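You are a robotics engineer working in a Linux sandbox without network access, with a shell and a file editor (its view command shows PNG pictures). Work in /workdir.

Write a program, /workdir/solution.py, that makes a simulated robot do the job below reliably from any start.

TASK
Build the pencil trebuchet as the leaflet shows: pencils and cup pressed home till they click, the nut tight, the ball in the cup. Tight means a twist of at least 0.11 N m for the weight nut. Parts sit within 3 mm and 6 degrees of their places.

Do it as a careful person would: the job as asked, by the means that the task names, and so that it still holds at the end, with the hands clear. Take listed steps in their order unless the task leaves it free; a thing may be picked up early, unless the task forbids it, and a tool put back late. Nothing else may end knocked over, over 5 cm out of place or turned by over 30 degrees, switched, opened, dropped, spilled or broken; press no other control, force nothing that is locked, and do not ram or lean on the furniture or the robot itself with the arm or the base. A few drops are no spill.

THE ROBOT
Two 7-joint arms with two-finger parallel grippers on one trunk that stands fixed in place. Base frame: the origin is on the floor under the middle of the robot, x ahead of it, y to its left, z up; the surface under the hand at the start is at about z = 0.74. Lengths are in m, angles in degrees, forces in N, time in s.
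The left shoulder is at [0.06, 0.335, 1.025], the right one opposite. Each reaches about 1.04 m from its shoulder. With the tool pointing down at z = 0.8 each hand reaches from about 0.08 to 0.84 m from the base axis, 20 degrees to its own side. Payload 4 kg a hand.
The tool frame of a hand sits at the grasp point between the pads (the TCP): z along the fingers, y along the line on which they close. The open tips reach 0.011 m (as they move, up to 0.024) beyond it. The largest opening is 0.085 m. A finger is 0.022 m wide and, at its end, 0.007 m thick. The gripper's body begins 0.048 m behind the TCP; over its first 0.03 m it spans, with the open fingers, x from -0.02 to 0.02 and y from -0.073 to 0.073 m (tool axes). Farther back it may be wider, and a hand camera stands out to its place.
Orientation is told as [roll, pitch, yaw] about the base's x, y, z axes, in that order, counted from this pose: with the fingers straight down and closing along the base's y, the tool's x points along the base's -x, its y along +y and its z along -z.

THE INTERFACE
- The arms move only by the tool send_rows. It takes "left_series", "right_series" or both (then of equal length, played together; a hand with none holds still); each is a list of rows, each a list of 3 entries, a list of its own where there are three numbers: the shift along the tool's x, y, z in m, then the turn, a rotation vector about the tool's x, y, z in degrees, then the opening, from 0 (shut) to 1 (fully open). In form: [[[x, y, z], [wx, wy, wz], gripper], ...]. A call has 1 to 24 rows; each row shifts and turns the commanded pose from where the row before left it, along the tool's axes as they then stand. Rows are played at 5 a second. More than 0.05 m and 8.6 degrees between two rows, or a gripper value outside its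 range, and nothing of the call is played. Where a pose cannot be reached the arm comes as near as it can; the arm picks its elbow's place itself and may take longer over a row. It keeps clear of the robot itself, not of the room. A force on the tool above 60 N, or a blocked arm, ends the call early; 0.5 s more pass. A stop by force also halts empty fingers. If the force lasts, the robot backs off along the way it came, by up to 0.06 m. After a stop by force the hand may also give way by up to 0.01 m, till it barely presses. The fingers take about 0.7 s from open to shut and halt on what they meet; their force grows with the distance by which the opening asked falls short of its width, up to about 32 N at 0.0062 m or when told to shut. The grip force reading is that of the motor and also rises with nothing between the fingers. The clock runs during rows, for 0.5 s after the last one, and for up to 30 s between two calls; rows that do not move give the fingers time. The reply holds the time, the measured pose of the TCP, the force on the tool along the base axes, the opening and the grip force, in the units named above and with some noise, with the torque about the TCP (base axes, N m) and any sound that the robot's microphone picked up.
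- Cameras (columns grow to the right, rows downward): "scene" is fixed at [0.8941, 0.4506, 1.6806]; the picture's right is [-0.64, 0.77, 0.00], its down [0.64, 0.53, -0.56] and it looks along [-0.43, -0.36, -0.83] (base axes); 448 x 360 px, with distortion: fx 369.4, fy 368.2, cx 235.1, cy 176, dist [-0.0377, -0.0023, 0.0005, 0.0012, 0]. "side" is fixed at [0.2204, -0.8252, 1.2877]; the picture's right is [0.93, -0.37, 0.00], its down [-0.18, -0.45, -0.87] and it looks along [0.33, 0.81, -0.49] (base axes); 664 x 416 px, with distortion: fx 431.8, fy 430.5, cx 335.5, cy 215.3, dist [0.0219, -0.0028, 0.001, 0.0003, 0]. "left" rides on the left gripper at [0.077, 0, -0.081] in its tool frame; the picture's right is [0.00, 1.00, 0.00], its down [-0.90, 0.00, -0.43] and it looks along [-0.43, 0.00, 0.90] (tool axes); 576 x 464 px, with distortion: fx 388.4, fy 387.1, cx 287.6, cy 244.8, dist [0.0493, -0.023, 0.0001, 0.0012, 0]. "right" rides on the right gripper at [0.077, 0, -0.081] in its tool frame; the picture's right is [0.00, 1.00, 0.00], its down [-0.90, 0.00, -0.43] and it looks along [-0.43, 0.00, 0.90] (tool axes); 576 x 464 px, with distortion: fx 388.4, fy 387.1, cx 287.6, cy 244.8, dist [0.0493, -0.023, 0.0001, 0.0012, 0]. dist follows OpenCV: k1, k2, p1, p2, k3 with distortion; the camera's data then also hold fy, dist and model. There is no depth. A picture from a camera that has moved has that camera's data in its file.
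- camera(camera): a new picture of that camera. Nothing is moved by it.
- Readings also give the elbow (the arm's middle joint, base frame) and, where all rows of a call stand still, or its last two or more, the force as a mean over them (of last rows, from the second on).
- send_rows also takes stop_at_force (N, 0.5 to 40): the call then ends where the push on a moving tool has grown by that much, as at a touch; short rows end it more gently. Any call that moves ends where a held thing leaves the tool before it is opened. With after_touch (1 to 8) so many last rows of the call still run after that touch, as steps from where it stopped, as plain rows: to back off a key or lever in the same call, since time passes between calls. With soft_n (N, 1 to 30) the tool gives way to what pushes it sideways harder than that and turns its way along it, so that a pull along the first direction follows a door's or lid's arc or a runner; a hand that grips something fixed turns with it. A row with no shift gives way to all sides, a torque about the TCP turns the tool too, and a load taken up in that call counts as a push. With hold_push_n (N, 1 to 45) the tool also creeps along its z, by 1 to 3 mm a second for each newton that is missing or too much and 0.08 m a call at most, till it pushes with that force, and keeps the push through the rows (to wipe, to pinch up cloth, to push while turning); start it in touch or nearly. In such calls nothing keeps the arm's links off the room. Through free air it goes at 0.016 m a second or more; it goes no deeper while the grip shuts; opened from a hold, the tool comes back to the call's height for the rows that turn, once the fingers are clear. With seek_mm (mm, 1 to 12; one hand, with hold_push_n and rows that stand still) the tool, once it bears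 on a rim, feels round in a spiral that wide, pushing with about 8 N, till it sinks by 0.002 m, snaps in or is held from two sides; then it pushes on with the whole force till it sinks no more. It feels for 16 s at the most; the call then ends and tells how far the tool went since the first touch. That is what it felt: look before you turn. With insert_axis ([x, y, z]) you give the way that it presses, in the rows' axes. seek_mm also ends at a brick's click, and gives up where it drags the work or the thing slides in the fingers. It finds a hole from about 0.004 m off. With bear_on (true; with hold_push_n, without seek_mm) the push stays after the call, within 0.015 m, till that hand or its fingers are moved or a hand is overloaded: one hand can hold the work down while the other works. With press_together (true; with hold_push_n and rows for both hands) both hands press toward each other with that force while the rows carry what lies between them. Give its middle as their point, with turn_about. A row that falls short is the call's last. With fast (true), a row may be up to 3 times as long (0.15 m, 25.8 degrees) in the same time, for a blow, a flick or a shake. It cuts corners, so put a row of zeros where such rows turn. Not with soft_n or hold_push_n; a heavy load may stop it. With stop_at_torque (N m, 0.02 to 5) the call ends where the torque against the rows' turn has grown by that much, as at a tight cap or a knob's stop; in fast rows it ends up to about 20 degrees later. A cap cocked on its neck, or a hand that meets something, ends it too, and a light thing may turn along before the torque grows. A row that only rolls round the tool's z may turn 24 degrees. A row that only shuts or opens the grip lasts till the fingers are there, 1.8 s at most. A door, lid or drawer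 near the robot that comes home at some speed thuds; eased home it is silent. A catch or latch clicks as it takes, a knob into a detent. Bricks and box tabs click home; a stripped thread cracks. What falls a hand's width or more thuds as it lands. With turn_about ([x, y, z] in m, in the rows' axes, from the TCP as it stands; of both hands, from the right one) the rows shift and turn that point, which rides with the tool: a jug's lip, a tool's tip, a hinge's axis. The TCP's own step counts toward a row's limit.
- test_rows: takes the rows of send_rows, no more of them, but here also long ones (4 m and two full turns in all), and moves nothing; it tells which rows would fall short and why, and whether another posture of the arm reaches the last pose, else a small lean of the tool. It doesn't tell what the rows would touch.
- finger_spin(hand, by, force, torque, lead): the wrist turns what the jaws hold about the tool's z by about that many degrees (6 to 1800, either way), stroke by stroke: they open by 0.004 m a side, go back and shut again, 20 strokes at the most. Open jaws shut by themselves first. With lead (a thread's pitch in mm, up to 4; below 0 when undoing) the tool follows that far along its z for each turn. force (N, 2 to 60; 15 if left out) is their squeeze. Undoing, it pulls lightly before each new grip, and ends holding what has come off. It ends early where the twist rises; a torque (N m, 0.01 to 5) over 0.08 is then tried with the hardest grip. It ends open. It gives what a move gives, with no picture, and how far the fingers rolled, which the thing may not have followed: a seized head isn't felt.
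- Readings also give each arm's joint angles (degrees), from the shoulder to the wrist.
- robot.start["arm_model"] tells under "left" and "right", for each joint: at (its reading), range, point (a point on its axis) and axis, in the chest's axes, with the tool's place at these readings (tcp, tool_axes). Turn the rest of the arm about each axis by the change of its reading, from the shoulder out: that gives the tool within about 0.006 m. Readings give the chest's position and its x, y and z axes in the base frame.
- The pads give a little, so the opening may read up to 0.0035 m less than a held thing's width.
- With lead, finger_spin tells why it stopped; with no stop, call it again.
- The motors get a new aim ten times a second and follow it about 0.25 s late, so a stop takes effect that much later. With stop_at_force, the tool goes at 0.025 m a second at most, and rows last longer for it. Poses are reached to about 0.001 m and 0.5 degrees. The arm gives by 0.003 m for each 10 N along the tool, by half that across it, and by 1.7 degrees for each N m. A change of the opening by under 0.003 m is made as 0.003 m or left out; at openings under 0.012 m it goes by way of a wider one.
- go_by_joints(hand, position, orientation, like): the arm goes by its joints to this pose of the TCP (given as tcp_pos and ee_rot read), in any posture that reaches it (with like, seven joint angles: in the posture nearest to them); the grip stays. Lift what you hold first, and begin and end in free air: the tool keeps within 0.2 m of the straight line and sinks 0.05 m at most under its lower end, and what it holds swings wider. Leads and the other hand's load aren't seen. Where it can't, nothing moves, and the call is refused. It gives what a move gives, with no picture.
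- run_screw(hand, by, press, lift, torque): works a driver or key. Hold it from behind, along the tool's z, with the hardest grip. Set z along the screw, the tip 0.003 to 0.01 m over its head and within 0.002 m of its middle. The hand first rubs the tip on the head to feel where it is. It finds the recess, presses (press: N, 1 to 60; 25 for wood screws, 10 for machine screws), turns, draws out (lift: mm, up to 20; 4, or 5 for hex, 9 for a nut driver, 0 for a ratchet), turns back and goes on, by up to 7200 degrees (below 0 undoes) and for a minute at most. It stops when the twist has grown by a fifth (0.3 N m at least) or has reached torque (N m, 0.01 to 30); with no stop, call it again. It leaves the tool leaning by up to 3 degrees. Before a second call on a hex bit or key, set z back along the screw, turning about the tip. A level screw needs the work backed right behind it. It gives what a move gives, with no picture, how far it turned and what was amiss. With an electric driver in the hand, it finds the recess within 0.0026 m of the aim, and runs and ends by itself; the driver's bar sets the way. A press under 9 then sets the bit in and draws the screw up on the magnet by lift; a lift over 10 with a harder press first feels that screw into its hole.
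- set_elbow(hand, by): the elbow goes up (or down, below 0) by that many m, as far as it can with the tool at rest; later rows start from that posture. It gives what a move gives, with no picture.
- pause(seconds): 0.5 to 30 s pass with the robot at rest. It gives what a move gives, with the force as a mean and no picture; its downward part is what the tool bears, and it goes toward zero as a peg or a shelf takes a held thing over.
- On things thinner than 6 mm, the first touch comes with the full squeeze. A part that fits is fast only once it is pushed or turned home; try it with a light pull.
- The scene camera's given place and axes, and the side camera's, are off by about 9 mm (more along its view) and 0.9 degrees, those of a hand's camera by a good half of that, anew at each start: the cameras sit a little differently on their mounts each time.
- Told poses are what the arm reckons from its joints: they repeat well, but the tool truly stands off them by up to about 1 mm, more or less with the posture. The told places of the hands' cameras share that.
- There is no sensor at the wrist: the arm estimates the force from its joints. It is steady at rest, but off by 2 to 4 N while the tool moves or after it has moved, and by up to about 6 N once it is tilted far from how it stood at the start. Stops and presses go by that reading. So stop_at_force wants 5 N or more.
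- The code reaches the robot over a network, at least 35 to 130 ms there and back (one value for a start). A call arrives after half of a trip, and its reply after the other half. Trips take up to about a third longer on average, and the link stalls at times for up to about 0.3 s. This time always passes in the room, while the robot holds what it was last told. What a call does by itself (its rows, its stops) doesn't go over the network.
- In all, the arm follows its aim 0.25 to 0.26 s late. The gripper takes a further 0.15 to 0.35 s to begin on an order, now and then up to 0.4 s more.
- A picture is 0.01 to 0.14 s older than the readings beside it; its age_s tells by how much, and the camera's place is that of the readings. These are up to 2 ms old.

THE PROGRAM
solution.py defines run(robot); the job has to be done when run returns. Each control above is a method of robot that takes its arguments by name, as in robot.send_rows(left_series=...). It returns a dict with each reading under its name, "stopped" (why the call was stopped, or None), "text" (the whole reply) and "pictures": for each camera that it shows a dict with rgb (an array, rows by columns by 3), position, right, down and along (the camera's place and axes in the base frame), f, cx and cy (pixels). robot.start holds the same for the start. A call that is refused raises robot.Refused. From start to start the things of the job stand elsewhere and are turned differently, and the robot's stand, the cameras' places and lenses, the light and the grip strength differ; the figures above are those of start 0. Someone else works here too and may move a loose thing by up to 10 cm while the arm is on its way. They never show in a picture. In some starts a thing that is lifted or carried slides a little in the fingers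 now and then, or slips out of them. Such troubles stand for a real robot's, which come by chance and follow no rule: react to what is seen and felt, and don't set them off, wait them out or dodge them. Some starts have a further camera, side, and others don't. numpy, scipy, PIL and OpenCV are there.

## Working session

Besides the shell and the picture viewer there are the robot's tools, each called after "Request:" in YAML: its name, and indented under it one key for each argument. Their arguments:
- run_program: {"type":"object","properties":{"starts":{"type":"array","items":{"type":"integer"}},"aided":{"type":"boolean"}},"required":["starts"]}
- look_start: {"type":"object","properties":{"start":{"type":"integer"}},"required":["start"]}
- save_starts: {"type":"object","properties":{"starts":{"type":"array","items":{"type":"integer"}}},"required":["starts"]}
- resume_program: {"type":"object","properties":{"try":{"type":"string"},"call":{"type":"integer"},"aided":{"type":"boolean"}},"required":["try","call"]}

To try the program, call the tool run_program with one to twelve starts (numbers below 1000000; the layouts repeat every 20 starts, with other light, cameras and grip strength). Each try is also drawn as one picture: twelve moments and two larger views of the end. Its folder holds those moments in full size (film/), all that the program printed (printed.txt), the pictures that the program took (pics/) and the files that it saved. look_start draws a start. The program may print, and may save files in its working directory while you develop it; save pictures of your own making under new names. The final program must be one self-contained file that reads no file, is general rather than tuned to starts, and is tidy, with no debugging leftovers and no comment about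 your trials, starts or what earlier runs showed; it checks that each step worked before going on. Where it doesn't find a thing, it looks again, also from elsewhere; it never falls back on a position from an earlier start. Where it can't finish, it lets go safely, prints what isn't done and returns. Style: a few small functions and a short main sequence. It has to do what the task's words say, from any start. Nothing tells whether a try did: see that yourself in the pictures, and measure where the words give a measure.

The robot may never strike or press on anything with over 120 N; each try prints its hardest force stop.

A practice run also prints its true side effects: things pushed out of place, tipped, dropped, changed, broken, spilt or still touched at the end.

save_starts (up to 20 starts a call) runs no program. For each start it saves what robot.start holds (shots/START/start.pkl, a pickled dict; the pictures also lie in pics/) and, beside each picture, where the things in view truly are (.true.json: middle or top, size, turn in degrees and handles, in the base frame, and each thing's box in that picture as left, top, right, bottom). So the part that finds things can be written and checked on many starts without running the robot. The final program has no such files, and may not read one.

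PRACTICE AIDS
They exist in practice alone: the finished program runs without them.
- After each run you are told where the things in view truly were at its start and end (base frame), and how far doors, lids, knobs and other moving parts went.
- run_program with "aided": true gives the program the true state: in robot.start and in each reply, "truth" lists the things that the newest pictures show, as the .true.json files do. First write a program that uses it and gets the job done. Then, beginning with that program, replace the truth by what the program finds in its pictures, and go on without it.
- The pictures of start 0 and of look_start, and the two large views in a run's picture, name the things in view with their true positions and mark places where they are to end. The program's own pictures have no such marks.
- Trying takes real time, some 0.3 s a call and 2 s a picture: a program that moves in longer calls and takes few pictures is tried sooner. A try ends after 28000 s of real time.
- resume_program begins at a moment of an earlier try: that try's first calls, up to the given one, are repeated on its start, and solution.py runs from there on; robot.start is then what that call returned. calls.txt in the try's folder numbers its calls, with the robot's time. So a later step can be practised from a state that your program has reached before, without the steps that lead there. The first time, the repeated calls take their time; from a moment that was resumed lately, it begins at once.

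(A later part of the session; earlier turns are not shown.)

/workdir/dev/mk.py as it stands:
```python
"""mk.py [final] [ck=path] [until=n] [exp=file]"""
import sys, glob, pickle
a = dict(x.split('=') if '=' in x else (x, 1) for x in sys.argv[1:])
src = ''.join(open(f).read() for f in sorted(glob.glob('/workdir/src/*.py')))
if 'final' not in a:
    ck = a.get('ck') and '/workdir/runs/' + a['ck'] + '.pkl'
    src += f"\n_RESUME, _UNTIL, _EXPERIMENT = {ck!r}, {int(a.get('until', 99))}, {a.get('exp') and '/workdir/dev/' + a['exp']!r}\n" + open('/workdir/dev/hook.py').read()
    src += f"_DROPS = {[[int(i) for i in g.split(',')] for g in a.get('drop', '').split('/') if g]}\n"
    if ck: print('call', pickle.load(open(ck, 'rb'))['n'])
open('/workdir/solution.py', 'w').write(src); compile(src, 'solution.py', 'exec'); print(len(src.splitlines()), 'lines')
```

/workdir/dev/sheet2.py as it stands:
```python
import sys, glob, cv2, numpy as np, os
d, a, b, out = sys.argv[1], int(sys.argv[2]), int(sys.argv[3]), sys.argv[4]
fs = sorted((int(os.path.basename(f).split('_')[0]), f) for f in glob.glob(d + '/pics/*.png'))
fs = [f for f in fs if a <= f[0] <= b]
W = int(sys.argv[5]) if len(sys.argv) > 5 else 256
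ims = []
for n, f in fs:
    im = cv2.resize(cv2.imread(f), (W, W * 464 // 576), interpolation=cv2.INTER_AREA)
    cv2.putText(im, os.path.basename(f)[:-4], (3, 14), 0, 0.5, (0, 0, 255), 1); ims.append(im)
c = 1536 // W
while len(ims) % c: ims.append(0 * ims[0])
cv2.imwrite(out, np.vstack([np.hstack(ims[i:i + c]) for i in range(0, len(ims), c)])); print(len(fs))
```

View /tmp/s1.png

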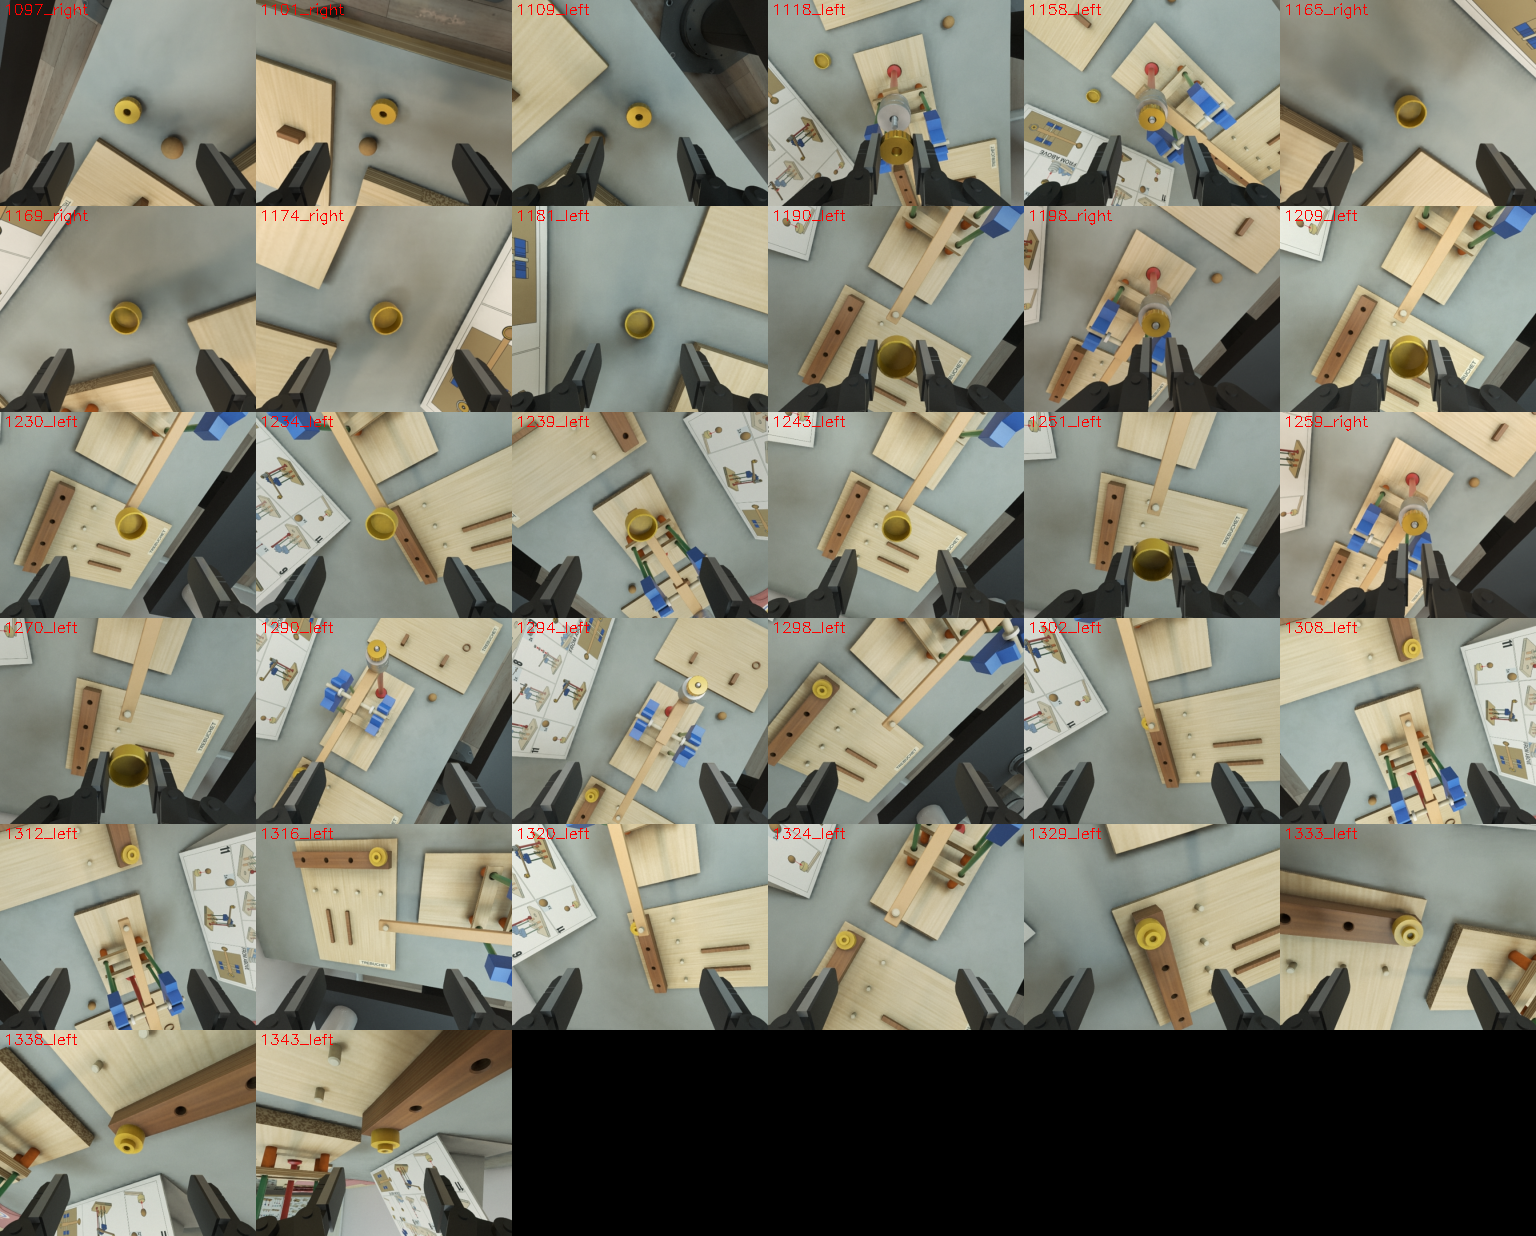

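View /tmp/s2.png

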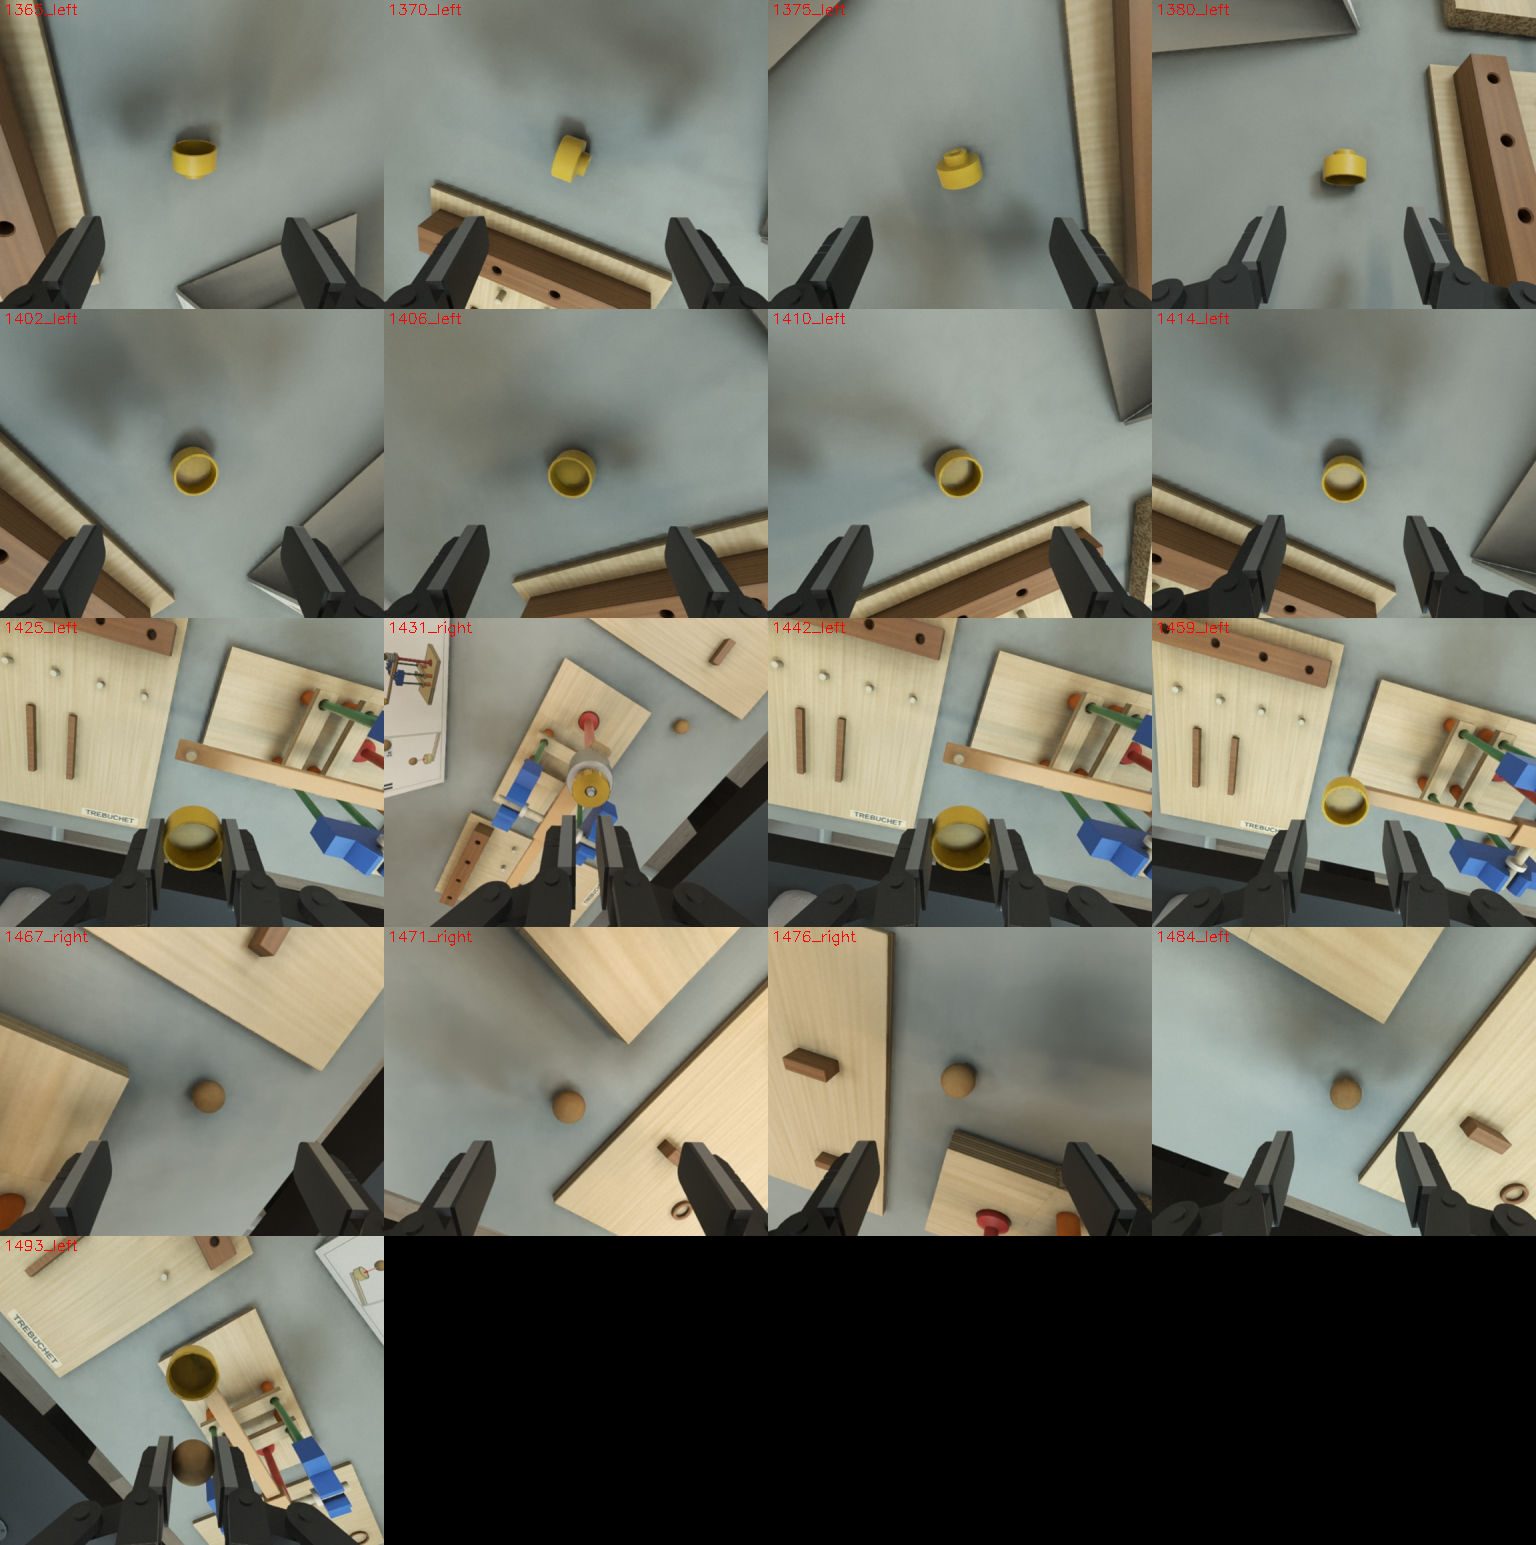

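```bash
cd /workdir/runs; python3 - <<'E'
import glob, cv2, numpy as np, os
rows=[]
for d in sorted(glob.glob('059_*')):
    fs = sorted((int(os.path.basename(f).split('_')[0]), f) for f in glob.glob(d + '/pics/*.png'))
    last = sorted(glob.glob(d+'/film/*.png'))[-1]
    ims=[cv2.resize(cv2.imread(f),(256,206),interpolation=cv2.INTER_AREA) for f in (fs[-2][1], fs[-1][1], last)]
    cv2.putText(ims[0], d[-5:], (3,14),0,0.5,(0,0,255),1)
    rows.append(np.hstack(ims))
cv2.imwrite('/tmp/e.png', np.vstack([np.hstack(rows[i:i+2]) for i in range(0,12,2)]))
E
cp /workdir/solution.py /workdir/dev/final_059.py; cd /workdir/dev; python3 mk.py
```

```text
1708 lines
```

View /tmp/e.png

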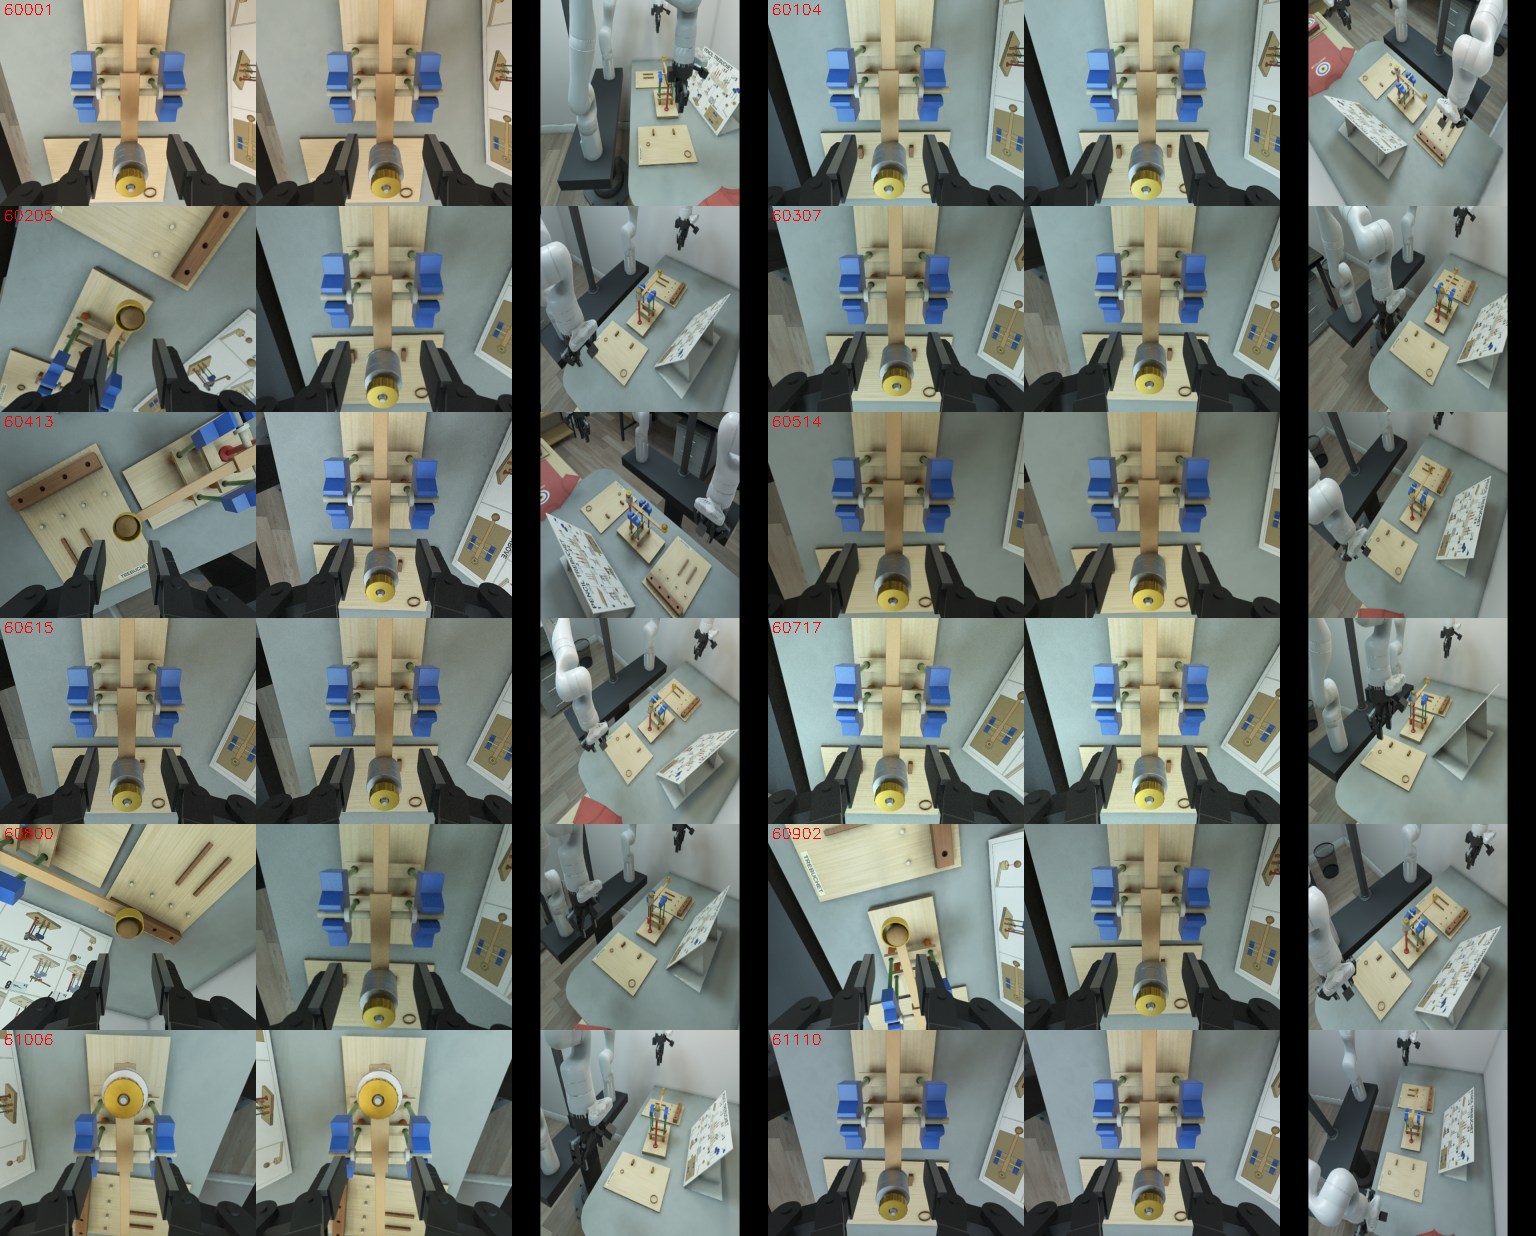

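Request:
run_program:
  starts: [60001,60413,60615]

```text
start 60001: the program ran to its end; ended at 1662 s after 970 calls; force stops 0; side effects: none; picture: runs/060_start60001/film.png
truly, at the start (base frame, m): trebuchet base middle [0.493, -0.014, 0.751], turned -90.0 degrees; pencil grip middle [0.609, 0.286, 0.748], turned 91.0 degrees; pencil grip middle [0.598, 0.114, 0.757], turned 41.0 degrees; pencil grip middle [0.525, 0.22, 0.766], turned -115.0 degrees; pencil grip middle [0.308, -0.055, 0.757], turned -62.0 degrees; cross brace middle [0.425, 0.302, 0.762], turned 1.0 degrees; bearing block middle [0.37, 0.069, 0.759], turned -39.0 degrees; cross brace middle [0.37, 0.301, 0.762], turned 1.0 degrees; bearing block middle [0.329, 0.396, 0.766], turned 73.0 degrees; red prop middle [0.56, -0.373, 0.835], turned -90.0 degrees; throwing arm middle [0.446, -0.243, 0.79], turned 0.0 degrees; steel weight middle [0.412, -0.207, 0.753], turned -123.0 degrees; steel weight middle [0.337, -0.468, 0.744], turned 100.0 degrees; steel weight middle [0.582, -0.468, 0.744], turned -12.0 degrees; cork ball middle [0.368, -0.143, 0.751], turned 58.0 degrees; green pencil middle [0.551, 0.351, 0.838], turned -89.0 degrees
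truly, at the end (base frame, m): trebuchet base middle [0.493, -0.013, 0.751], turned -90.0 degrees; pencil grip middle [0.534, -0.038, 0.779], turned 153.0 degrees; pencil grip middle [0.451, 0.01, 0.779], turned -13.0 degrees; pencil grip middle [0.451, -0.037, 0.779], turned -98.0 degrees; pencil grip middle [0.535, 0.01, 0.779], turned -34.0 degrees; cross brace middle [0.493, -0.037, 0.801], turned 90.0 degrees; bearing block middle [0.535, -0.014, 0.923], turned -90.0 degrees; cross brace middle [0.492, 0.011, 0.801], turned 89.0 degrees; bearing block middle [0.451, -0.014, 0.923], turned -90.0 degrees; red prop middle [0.493, -0.084, 0.841], turned -64.0 degrees; throwing arm middle [0.494, 0.021, 0.956], turned -90.0 degrees; steel weight middle [0.493, -0.083, 0.964], turned -105.0 degrees; steel weight middle [0.493, -0.083, 0.946], turned 149.0 degrees; steel weight middle [0.493, -0.083, 0.955], turned 27.0 degrees; cork ball middle [0.496, 0.134, 0.955], turned 87.0 degrees; green pencil middle [0.535, -0.038, 0.834], turned -135.0 degrees
The trebuchet is built.
step 21 calls 970 t 1661.5 cpu 128

start 60413: the program ran to its end; ended at 1987 s after 1166 calls; force stops 0; side effects: none; picture: runs/060_start60413/film.png
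truly, at the start (base frame, m): trebuchet base middle [0.507, 0.089, 0.751], turned -88.0 degrees; pencil grip middle [0.637, 0.158, 0.757], turned 44.0 degrees; pencil grip middle [0.414, 0.253, 0.766], turned -95.0 degrees; pencil grip middle [0.404, 0.291, 0.766], turned 156.0 degrees; pencil grip middle [0.469, 0.293, 0.766], turned -46.0 degrees; cross brace middle [0.488, 0.378, 0.762], turned 0.0 degrees; bearing block middle [0.367, 0.191, 0.759], turned 143.0 degrees; cross brace middle [0.433, 0.378, 0.762], turned 0.0 degrees; bearing block middle [0.385, 0.01, 0.759], turned -86.0 degrees; red prop middle [0.61, -0.273, 0.835], turned -90.0 degrees; throwing arm middle [0.496, -0.143, 0.79], turned 0.0 degrees; steel weight middle [0.632, 0.099, 0.744], turned 122.0 degrees; steel weight middle [0.449, -0.335, 0.744], turned -5.0 degrees; steel weight middle [0.495, -0.427, 0.744], turned 172.0 degrees; cork ball middle [0.719, -0.25, 0.751], turned -137.0 degrees; green pencil middle [0.615, 0.426, 0.838], turned -90.0 degrees
truly, at the end (base frame, m): trebuchet base middle [0.507, 0.089, 0.751], turned -88.0 degrees; pencil grip middle [0.548, 0.114, 0.779], turned 43.0 degrees; pencil grip middle [0.466, 0.064, 0.779], turned -121.0 degrees; pencil grip middle [0.549, 0.067, 0.779], turned -165.0 degrees; pencil grip middle [0.464, 0.113, 0.779], turned -61.0 degrees; cross brace middle [0.507, 0.066, 0.801], turned 91.0 degrees; bearing block middle [0.464, 0.089, 0.923], turned 92.0 degrees; cross brace middle [0.506, 0.114, 0.801], turned 92.0 degrees; bearing block middle [0.549, 0.091, 0.923], turned -88.0 degrees; red prop middle [0.509, 0.02, 0.841], turned -58.0 degrees; throwing arm middle [0.505, 0.124, 0.955], turned -88.0 degrees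; steel weight middle [0.508, 0.02, 0.946], turned 106.0 degrees; steel weight middle [0.509, 0.021, 0.964], turned 29.0 degrees; steel weight middle [0.509, 0.02, 0.955], turned -137.0 degrees; cork ball middle [0.5, 0.239, 0.955], turned -106.0 degrees; green pencil middle [0.549, 0.066, 0.834], turned -134.0 degrees
While trying to fit the pencil: a part slipped in the fingers.
While trying to fit the pencil: the pencil did not go in.
While trying to fit the cup: the cup is not where it was.
The trebuchet is built.
step 21 calls 1166 t 1986.5 cpu 142

start 60615: the program ran to its end; ended at 1637 s after 938 calls; force stops 0; side effects: none; picture: runs/060_start60615/film.png
truly, at the start (base frame, m): trebuchet base middle [0.465, 0.022, 0.751], turned -90.0 degrees; pencil grip middle [0.638, 0.207, 0.757], turned -143.0 degrees; pencil grip middle [0.377, 0.49, 0.757], turned 127.0 degrees; pencil grip middle [0.319, 0.161, 0.757], turned 74.0 degrees; pencil grip middle [0.576, -0.012, 0.757], turned 40.0 degrees; cross brace middle [0.438, 0.328, 0.762], turned 0.0 degrees; bearing block middle [0.46, 0.199, 0.768], turned 100.0 degrees; cross brace middle [0.383, 0.328, 0.762], turned 0.0 degrees; bearing block middle [0.312, -0.003, 0.759], turned 169.0 degrees; red prop middle [0.56, -0.318, 0.835], turned -89.0 degrees; throwing arm middle [0.445, -0.189, 0.79], turned 1.0 degrees; steel weight middle [0.33, -0.06, 0.744], turned 32.0 degrees; steel weight middle [0.572, -0.458, 0.744], turned 13.0 degrees; steel weight middle [0.294, -0.313, 0.751], turned -99.0 degrees; cork ball middle [0.34, -0.392, 0.751], turned -100.0 degrees; green pencil middle [0.565, 0.376, 0.838], turned -90.0 degrees
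truly, at the end (base frame, m): trebuchet base middle [0.465, 0.022, 0.751], turned -90.0 degrees; pencil grip middle [0.423, 0.046, 0.779], turned 170.0 degrees; pencil grip middle [0.423, -0.002, 0.779], turned 59.0 degrees; pencil grip middle [0.507, -0.001, 0.779], turned 75.0 degrees; pencil grip middle [0.507, 0.046, 0.779], turned 33.0 degrees; cross brace middle [0.465, -0.002, 0.801], turned 90.0 degrees; bearing block middle [0.507, 0.023, 0.923], turned 90.0 degrees; cross brace middle [0.466, 0.046, 0.801], turned 90.0 degrees; bearing block middle [0.424, 0.023, 0.923], turned 90.0 degrees; red prop middle [0.466, -0.048, 0.841], turned -58.0 degrees; throwing arm middle [0.464, 0.057, 0.955], turned -90.0 degrees; steel weight middle [0.465, -0.047, 0.946], turned 47.0 degrees; steel weight middle [0.465, -0.047, 0.955], turned 55.0 degrees; steel weight middle [0.465, -0.047, 0.964], turned -174.0 degrees; cork ball middle [0.464, 0.174, 0.955], turned 66.0 degrees; green pencil middle [0.507, -0.002, 0.834], turned -134.0 degrees
The trebuchet is built.
step 21 calls 938 t 1636.5 cpu 116
```

```bash
cd /workdir/runs; for d in 04[5-9]_start* 05[0-8]_start* 060_start*; do [ -f $d/log.txt ] && awk -v n=$d '/===== step/{s=$4} s==18&&/TROUBLE/{print n, $0}' $d/log.txt; done | cut -c1-150; echo; for d in 04[5-9]_start* 05[0-8]_start* 060_start*; do [ -f $d/log.txt ] && grep -c "===== step 18" $d/log.txt; done | paste -sd+ | bc
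```

```text
045_start1022 [1374] TROUBLE dropped on purpose
045_start1022 [1375] TROUBLE a part slipped in the fingers
045_start1022 [1376] TROUBLE a part slipped in the fingers
045_start1022 [1377] TROUBLE a part slipped in the fingers
045_start1022 [1378] TROUBLE a part slipped in the fingers
045_start1022 [1379] TROUBLE a part slipped in the fingers
045_start1026 [1524] TROUBLE a part slipped in the fingers
045_start1026 [1525] TROUBLE a part slipped in the fingers
045_start1026 [1526] TROUBLE a part slipped in the fingers
045_start1026 [1527] TROUBLE a part slipped in the fingers
045_start1026 [1528] TROUBLE a part slipped in the fingers
045_start1026 [1529] TROUBLE a part slipped in the fingers
045_start1026 [1605] TROUBLE dropped on purpose
045_start1026 [1606] TROUBLE a part slipped in the fingers
045_start1026 [1607] TROUBLE a part slipped in the fingers
045_start1026 [1608] TROUBLE a part slipped in the fingers
045_start1026 [1609] TROUBLE a part slipped in the fingers
045_start1026 [1610] TROUBLE a part slipped in the fingers
045_start1055 [1660] TROUBLE dropped on purpose
045_start1055 [1661] TROUBLE a part slipped in the fingers
045_start1055 [1662] TROUBLE a part slipped in the fingers
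045_start1055 [1663] TROUBLE a part slipped in the fingers
045_start1055 [1664] TROUBLE a part slipped in the fingers
045_start1055 [1665] TROUBLE a part slipped in the fingers
047_start109 [828] TROUBLE the fingers missed the cup
048_start103 [892] TROUBLE the cup is not where it was
048_start112 [802] TROUBLE a part slipped in the fingers
048_start112 [803] TROUBLE a part slipped in the fingers
048_start112 [804] TROUBLE a part slipped in the fingers
048_start112 [805] TROUBLE a part slipped in the fingers
048_start112 [806] TROUBLE a part slipped in the fingers
048_start112 [807] TROUBLE a part slipped in the fingers
048_start112 [876] TROUBLE the place for the cup was not to be seen
049_start5506 [891] TROUBLE the nut was not felt
049_start5506 [941] TROUBLE the cup did not click
049_start5506 [1099] TROUBLE a cup is not to be found
049_start5506 [1251] TROUBLE a cup is not to be found
049_start5506 [1401] TROUBLE a cup is not to be found
050_start5506 [966] TROUBLE the cup is not where it was
051_start21715 [918] TROUBLE the place for the cup was not to be seen
052_start21816 [1169] TROUBLE the place for the cup was not to be seen
054_start30205 [807] TROUBLE the cup is not where it was
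054_start30407 [921] TROUBLE a part slipped in the fingers
055_start30710 [848] TROUBLE the cup is not where it was
056_start40404 [1042] TROUBLE the cup is not where it was
057_start40202 [919] TROUBLE the cup is not where it was
058_start50108 [916] TROUBLE a part slipped in the fingers
058_start50210 [876] TROUBLE the place for the cup was not to be seen
060_start60413 [976] TROUBLE the cup is not where it was
bash: bc: command not found
```

```bash
cd /workdir/runs; for s in 60413 60615; do echo $s; grep camera 059_start$s/calls.txt | tail -28 | awk '{printf "%s@%s ", $1, $2}'; echo; ls 059_start$s/pics | grep png | sort -n | tail -28 | tr '\n' ' '; echo; done
```

```text
60413
736@1114.8 742@1131.0 753@1148.2 788@1396.2 793@1403.8 797@1409.6 802@1417.5 806@1425.1 827@1450.2 831@1454.7 835@1460.5 841@1472.2 849@1489.9 858@1503.5 866@1517.7 877@1533.2 895@1555.2 903@1568.2 907@1573.8 912@1581.4 916@1587.7 937@1615.6 941@1619.9 946@1628.2 953@1641.7 965@1661.6 975@1673.9 981@1683.5 
794_right.png 800_right.png 812_right.png 850_right.png 855_right.png 859_right.png 864_right.png 868_right.png 889_right.png 893_right.png 897_right.png 904_right.png 912_left.png 921_left.png 929_right.png 940_left.png 959_left.png 967_right.png 971_right.png 976_right.png 980_right.png 1001_right.png 1005_right.png 1011_right.png 1018_left.png 1030_left.png 1040_left.png 1046_right.png 
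60615
1023@1751.2 1028@1758.5 1032@1763.4 1036@1769.4 1040@1776.2 1064@1812.1 1070@1822.3 1074@1827.7 1082@1844.3 1093@1860.2 1102@1875.3 1113@1891.2 1131@1916.0 1135@1920.7 1139@1926.2 1143@1934.5 1154@1949.8 1159@1958.3 1170@1974.0 1189@1996.5 1197@2008.4 1202@2016.5 1207@2022.3 1211@2029.3 1223@2050.0 1233@2062.7 1237@2068.7 1252@2087.5 
1089_right.png 1094_right.png 1098_right.png 1102_right.png 1106_right.png 1130_right.png 1136_right.png 1140_right.png 1149_left.png 1160_left.png 1169_right.png 1180_left.png 1198_left.png 1202_left.png 1206_left.png 1210_left.png 1222_left.png 1227_right.png 1238_left.png 1257_left.png 1265_right.png 1270_right.png 1275_right.png 1279_right.png 1292_right.png 1302_right.png 1306_right.png 1321_right.png 
```

```bash
cd /workdir/dev; for r in 058_start50108:916 054_start30407:921 048_start112:802; do d=${r%:*}; n=${r#*:}; echo == $d; awk -v n=$n '{k=substr($1,2)+0} k>=n-7&&k<=n+1' ../runs/$d/log.txt | cut -c1-330; done; for r in 058_start50210:876 052_start21816:1169 051_start21715:918; do d=${r%:*}; n=${r#*:}; echo == $d; awk -v n=$n '{k=substr($1,2)+0} k>=n-14&&k<=n' ../runs/$d/log.txt | grep -E "locate|follow|TROUB" | cut -c1-200; done
```

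```text
== 058_start50108
[909] send l4 [527.6 142.1 991.8] r[0.6 0.2 34. ] F[-1. 2.1 -2.6] w29.5 g18.2 [518.8 -91.3 1006.1] r[-0.5 0. 124. ] F[-2.3 -1.5 25.5] w10.5 g1.3 | 
[911] follow 0911_l cup 1 merit 0.77 at [527.4 142.2 971.3] d [-0. -0. 0.] rot [0. 0. -0.] 
[911] locate 0911_l arm 1 merit 0.75 at [514.9 13.3 955.2] d [3.6 1.1 0. ] rot [0. -0. -1.1] 
[912] send l6 [510.1 127.9 972.1] r[0.6 0.3 33.2] F[-1.4 -1.2 0.4] w29.5 g18.6 [519.2 -91.1 1006.1] r[-0.6 0. 124. ] F[-1.6 -1. 25.6] w10.5 g0.2 | 
[913] send l4 [509.7 127.9 972.8] r[0.6 0.3 33.2] F[-1. 0.2 0.1] w29.5 g18.9 [519.2 -91.1 1006.1] r[-0.6 0. 124. ] F[-1. -1.1 24.6] w10.5 g0.1 | 
[914] send l4 [509.4 128. 973.1] r[0.6 0.3 33.2] F[1.4 0.3 1. ] w29.5 g18.6 [519.2 -91.1 1006.1] r[-0.6 0. 124.1] F[-0.8 -0.9 25.1] w10.5 g0.1 | 
[915] send l5 [509.9 128.3 968.1] r[0.5 0.3 33.2] F[0.6 -0.5 1.9] w29.5 g18.8 [520.3 -90.8 1005.5] r[-1. -0.1 123.9] F[2. 0.3 23.3] w19.5 g6.5 | 
[916] send l1 [509. 127.8 968.7] r[0.6 0.4 33.2] F[-1. -1.2 0.1] w29.5 g18.0 | stopped in row 1 (right hand): the held thing left the tool; the commanded pose is now the measured one
[916] TROUBLE a part slipped in the fingers
[917] send l1 [509.8 128.1 969.2] r[0.6 0.3 33.2] F[-0.3 0.9 -1.2] w39.5 g0.0 | 
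== 054_start30407
[914] send l4 [562.2 172.1 974.9] r[-0.1 -0.5 -118.8] F[-1.8 1.8 5.4] w29.2 g16.6 [565.1 -48.8 1006.6] r[-0.7 -0.2 121.2] F[-0.6 0.8 21.8] w10.3 g0.1 | 
[915] send l5 [562.7 172.4 971.6] r[0. -0.4 -118.8] F[-1.8 1.6 7.2] w29.2 g17.1 [565. -48.7 1006.6] r[-0.7 -0.2 121.2] F[-1.1 1.3 20.9] w10.3 g0.5 | 
[916] send l1 [562.9 172.3 970.4] r[0. -0.4 -118.8] F[-1.9 1.8 8.2] w29.2 g17.1 [565.1 -49.1 1006.6] r[-0.8 -0.1 121.2] F[-1.2 0.5 22.2] w10.8 g0.3 | 
[917] send l1 [562.8 172. 969.6] r[0.2 -0.7 -118.8] F[0.2 1.2 7.7] w29.2 g16.8 [565.8 -48.5 1006.7] r[-1.1 -0.1 120.9] F[0.1 0.1 19.7] w5.5 g3.8 | 
[918] send l1 [563. 171.7 969.5] r[0.2 -0.7 -118.8] F[-0.2 1.5 9.5] w29.2 g16.9 [565.4 -48.3 1006.6] r[-0.9 -0.1 121. ] F[-1.6 -0.7 20.7] w10.3 g0.1 | 
[919] send l1 [563.5 172.1 966.9] r[0.2 -0.7 -118.8] F[-0.7 2.9 5.6] w29.2 g17.2 [566.4 -48.6 1006.3] r[-1. 0. 121.1] F[-1. -1.8 20.8] w11.3 g1.8 | 
[920] send l1 [563. 171.7 967.7] r[0.3 -0.7 -118.8] F[0.5 1.5 10.5] w29.2 g17.1 [565.2 -48.5 1006.8] r[-1.1 -0.1 121.2] F[-1.8 0.3 20.3] w6.4 g0.9 | 
[921] send l1 [563.1 171.5 967.1] r[0.3 -0.7 -118.8] F[-0.4 2.2 4.7] w29.2 g16.9 | heard: snap / stopped in row 1 (right hand): the held thing left the tool; the commanded pose is now the measured one
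[921] TROUBLE a part slipped in the fingers
[922] send l1 [563.1 171.6 967.1] r[0.3 -0.7 -118.8] F[-0.1 2.2 4. ] w39.6 g0.0 | 
== 048_start112
[795] send r4 [730.2 -382.7 805.8] r[0. 0. -60.6] F[-0.2 0.1 1.4] w38.1 g0.0 | 
[796] send r9 force=8 [730.3 -382.5 772. ] r[0. 0. -60.6] F[0.6 0.3 -0.1] w38.1 g0.1 | 
[797] send r1 [730.3 -382.5 772.1] r[0. 0. -60.6] F[0.5 0.3 0. ] w30.0 g17.5 | 
[798] send r1 [730.3 -382.5 772.1] r[0. 0. -60.6] F[0.6 0.3 0. ] w30.0 g17.7 | 
[800] send r24 [491. -116.8 1031.6] r[0. -0.1 -31.2] F[1.5 -2.4 -0.4] w30.0 g17.7 q[19 25 -11 78 5 78 119] | 
[801] send r16 [363.5 24.6 812.3] r[0.1 -0.1 -15.3] F[0.4 1.3 -0.6] w30.0 g17.5 q[41 39 -13 100 12 42 105] | 
[802] send r4 [363. 25.2 803.6] r[0. 0. -15.3] F[-0.4 0. 0.4] w26.7 g0.4 | stopped in row 4 (right hand): the held thing left the tool; the commanded pose is now the measured one
[802] TROUBLE a part slipped in the fingers
[803] send r1 [362.9 25.2 803.6] r[0. -0.1 -15.3] F[-0.5 0. 0.4] w26.7 g0.1 | 
[803] TROUBLE a part slipped in the fingers
== 058_start50210
[868] follow 0868_l cup 1 merit 0.67 at [558.5 242.6 973.1] d [0.1 0. 0.2] rot [-0.8 0.2 -0. ] 
[868] locate 0868_l arm 1 merit 0.29 at [566.1 158.3 955.8] d [2.2 1.7 0.1] rot [-0. 0. 0.] 
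[868] locate 0868_l arm 1 merit 0.29 at [566.2 158.3 955.8] d [2.3 1.7 0.1] rot [-0. 0. -0.1] 
[876] TROUBLE the place for the cup was not to be seen
== 052_start21816
[1161] follow 1161_l cup 1 merit 0.63 at [515.8 239.5 971.7] d [-0.4 0.3 0.2] rot [-0.3 -0.3 0. ] 
[1161] locate 1161_l arm 1 merit 0.17 at [537.4 109.3 955.6] d [3.4 0.3 0. ] rot [0. -0. 0.3] 
[1169] TROUBLE the place for the cup was not to be seen
== 051_start21715
[910] follow 0910_l cup 1 merit 0.79 at [464.8 200.7 972.1] d [-0. 0. -0.1] rot [-0.1 0.1 0. ] 
[910] locate 0910_l arm 1 merit 0.09 at [461.7 54.7 955.8] d [0.6 -1.1 0. ] rot [0. 0. 0.1] 
[918] TROUBLE the place for the cup was not to be seen
```

```bash
cd /workdir/runs; python3 /workdir/dev/sheet2.py 059_start60615 1149 1257 /tmp/s1.png 256; python3 /workdir/dev/sheet2.py 059_start60413 864 976 /tmp/s2.png 256; python3 -c "
import cv2,numpy as np
cv2.imwrite('/tmp/s3.png', np.vstack([cv2.imread('/tmp/s1.png'),cv2.imread('/tmp/s2.png')]))"
```

```text
12
14
```

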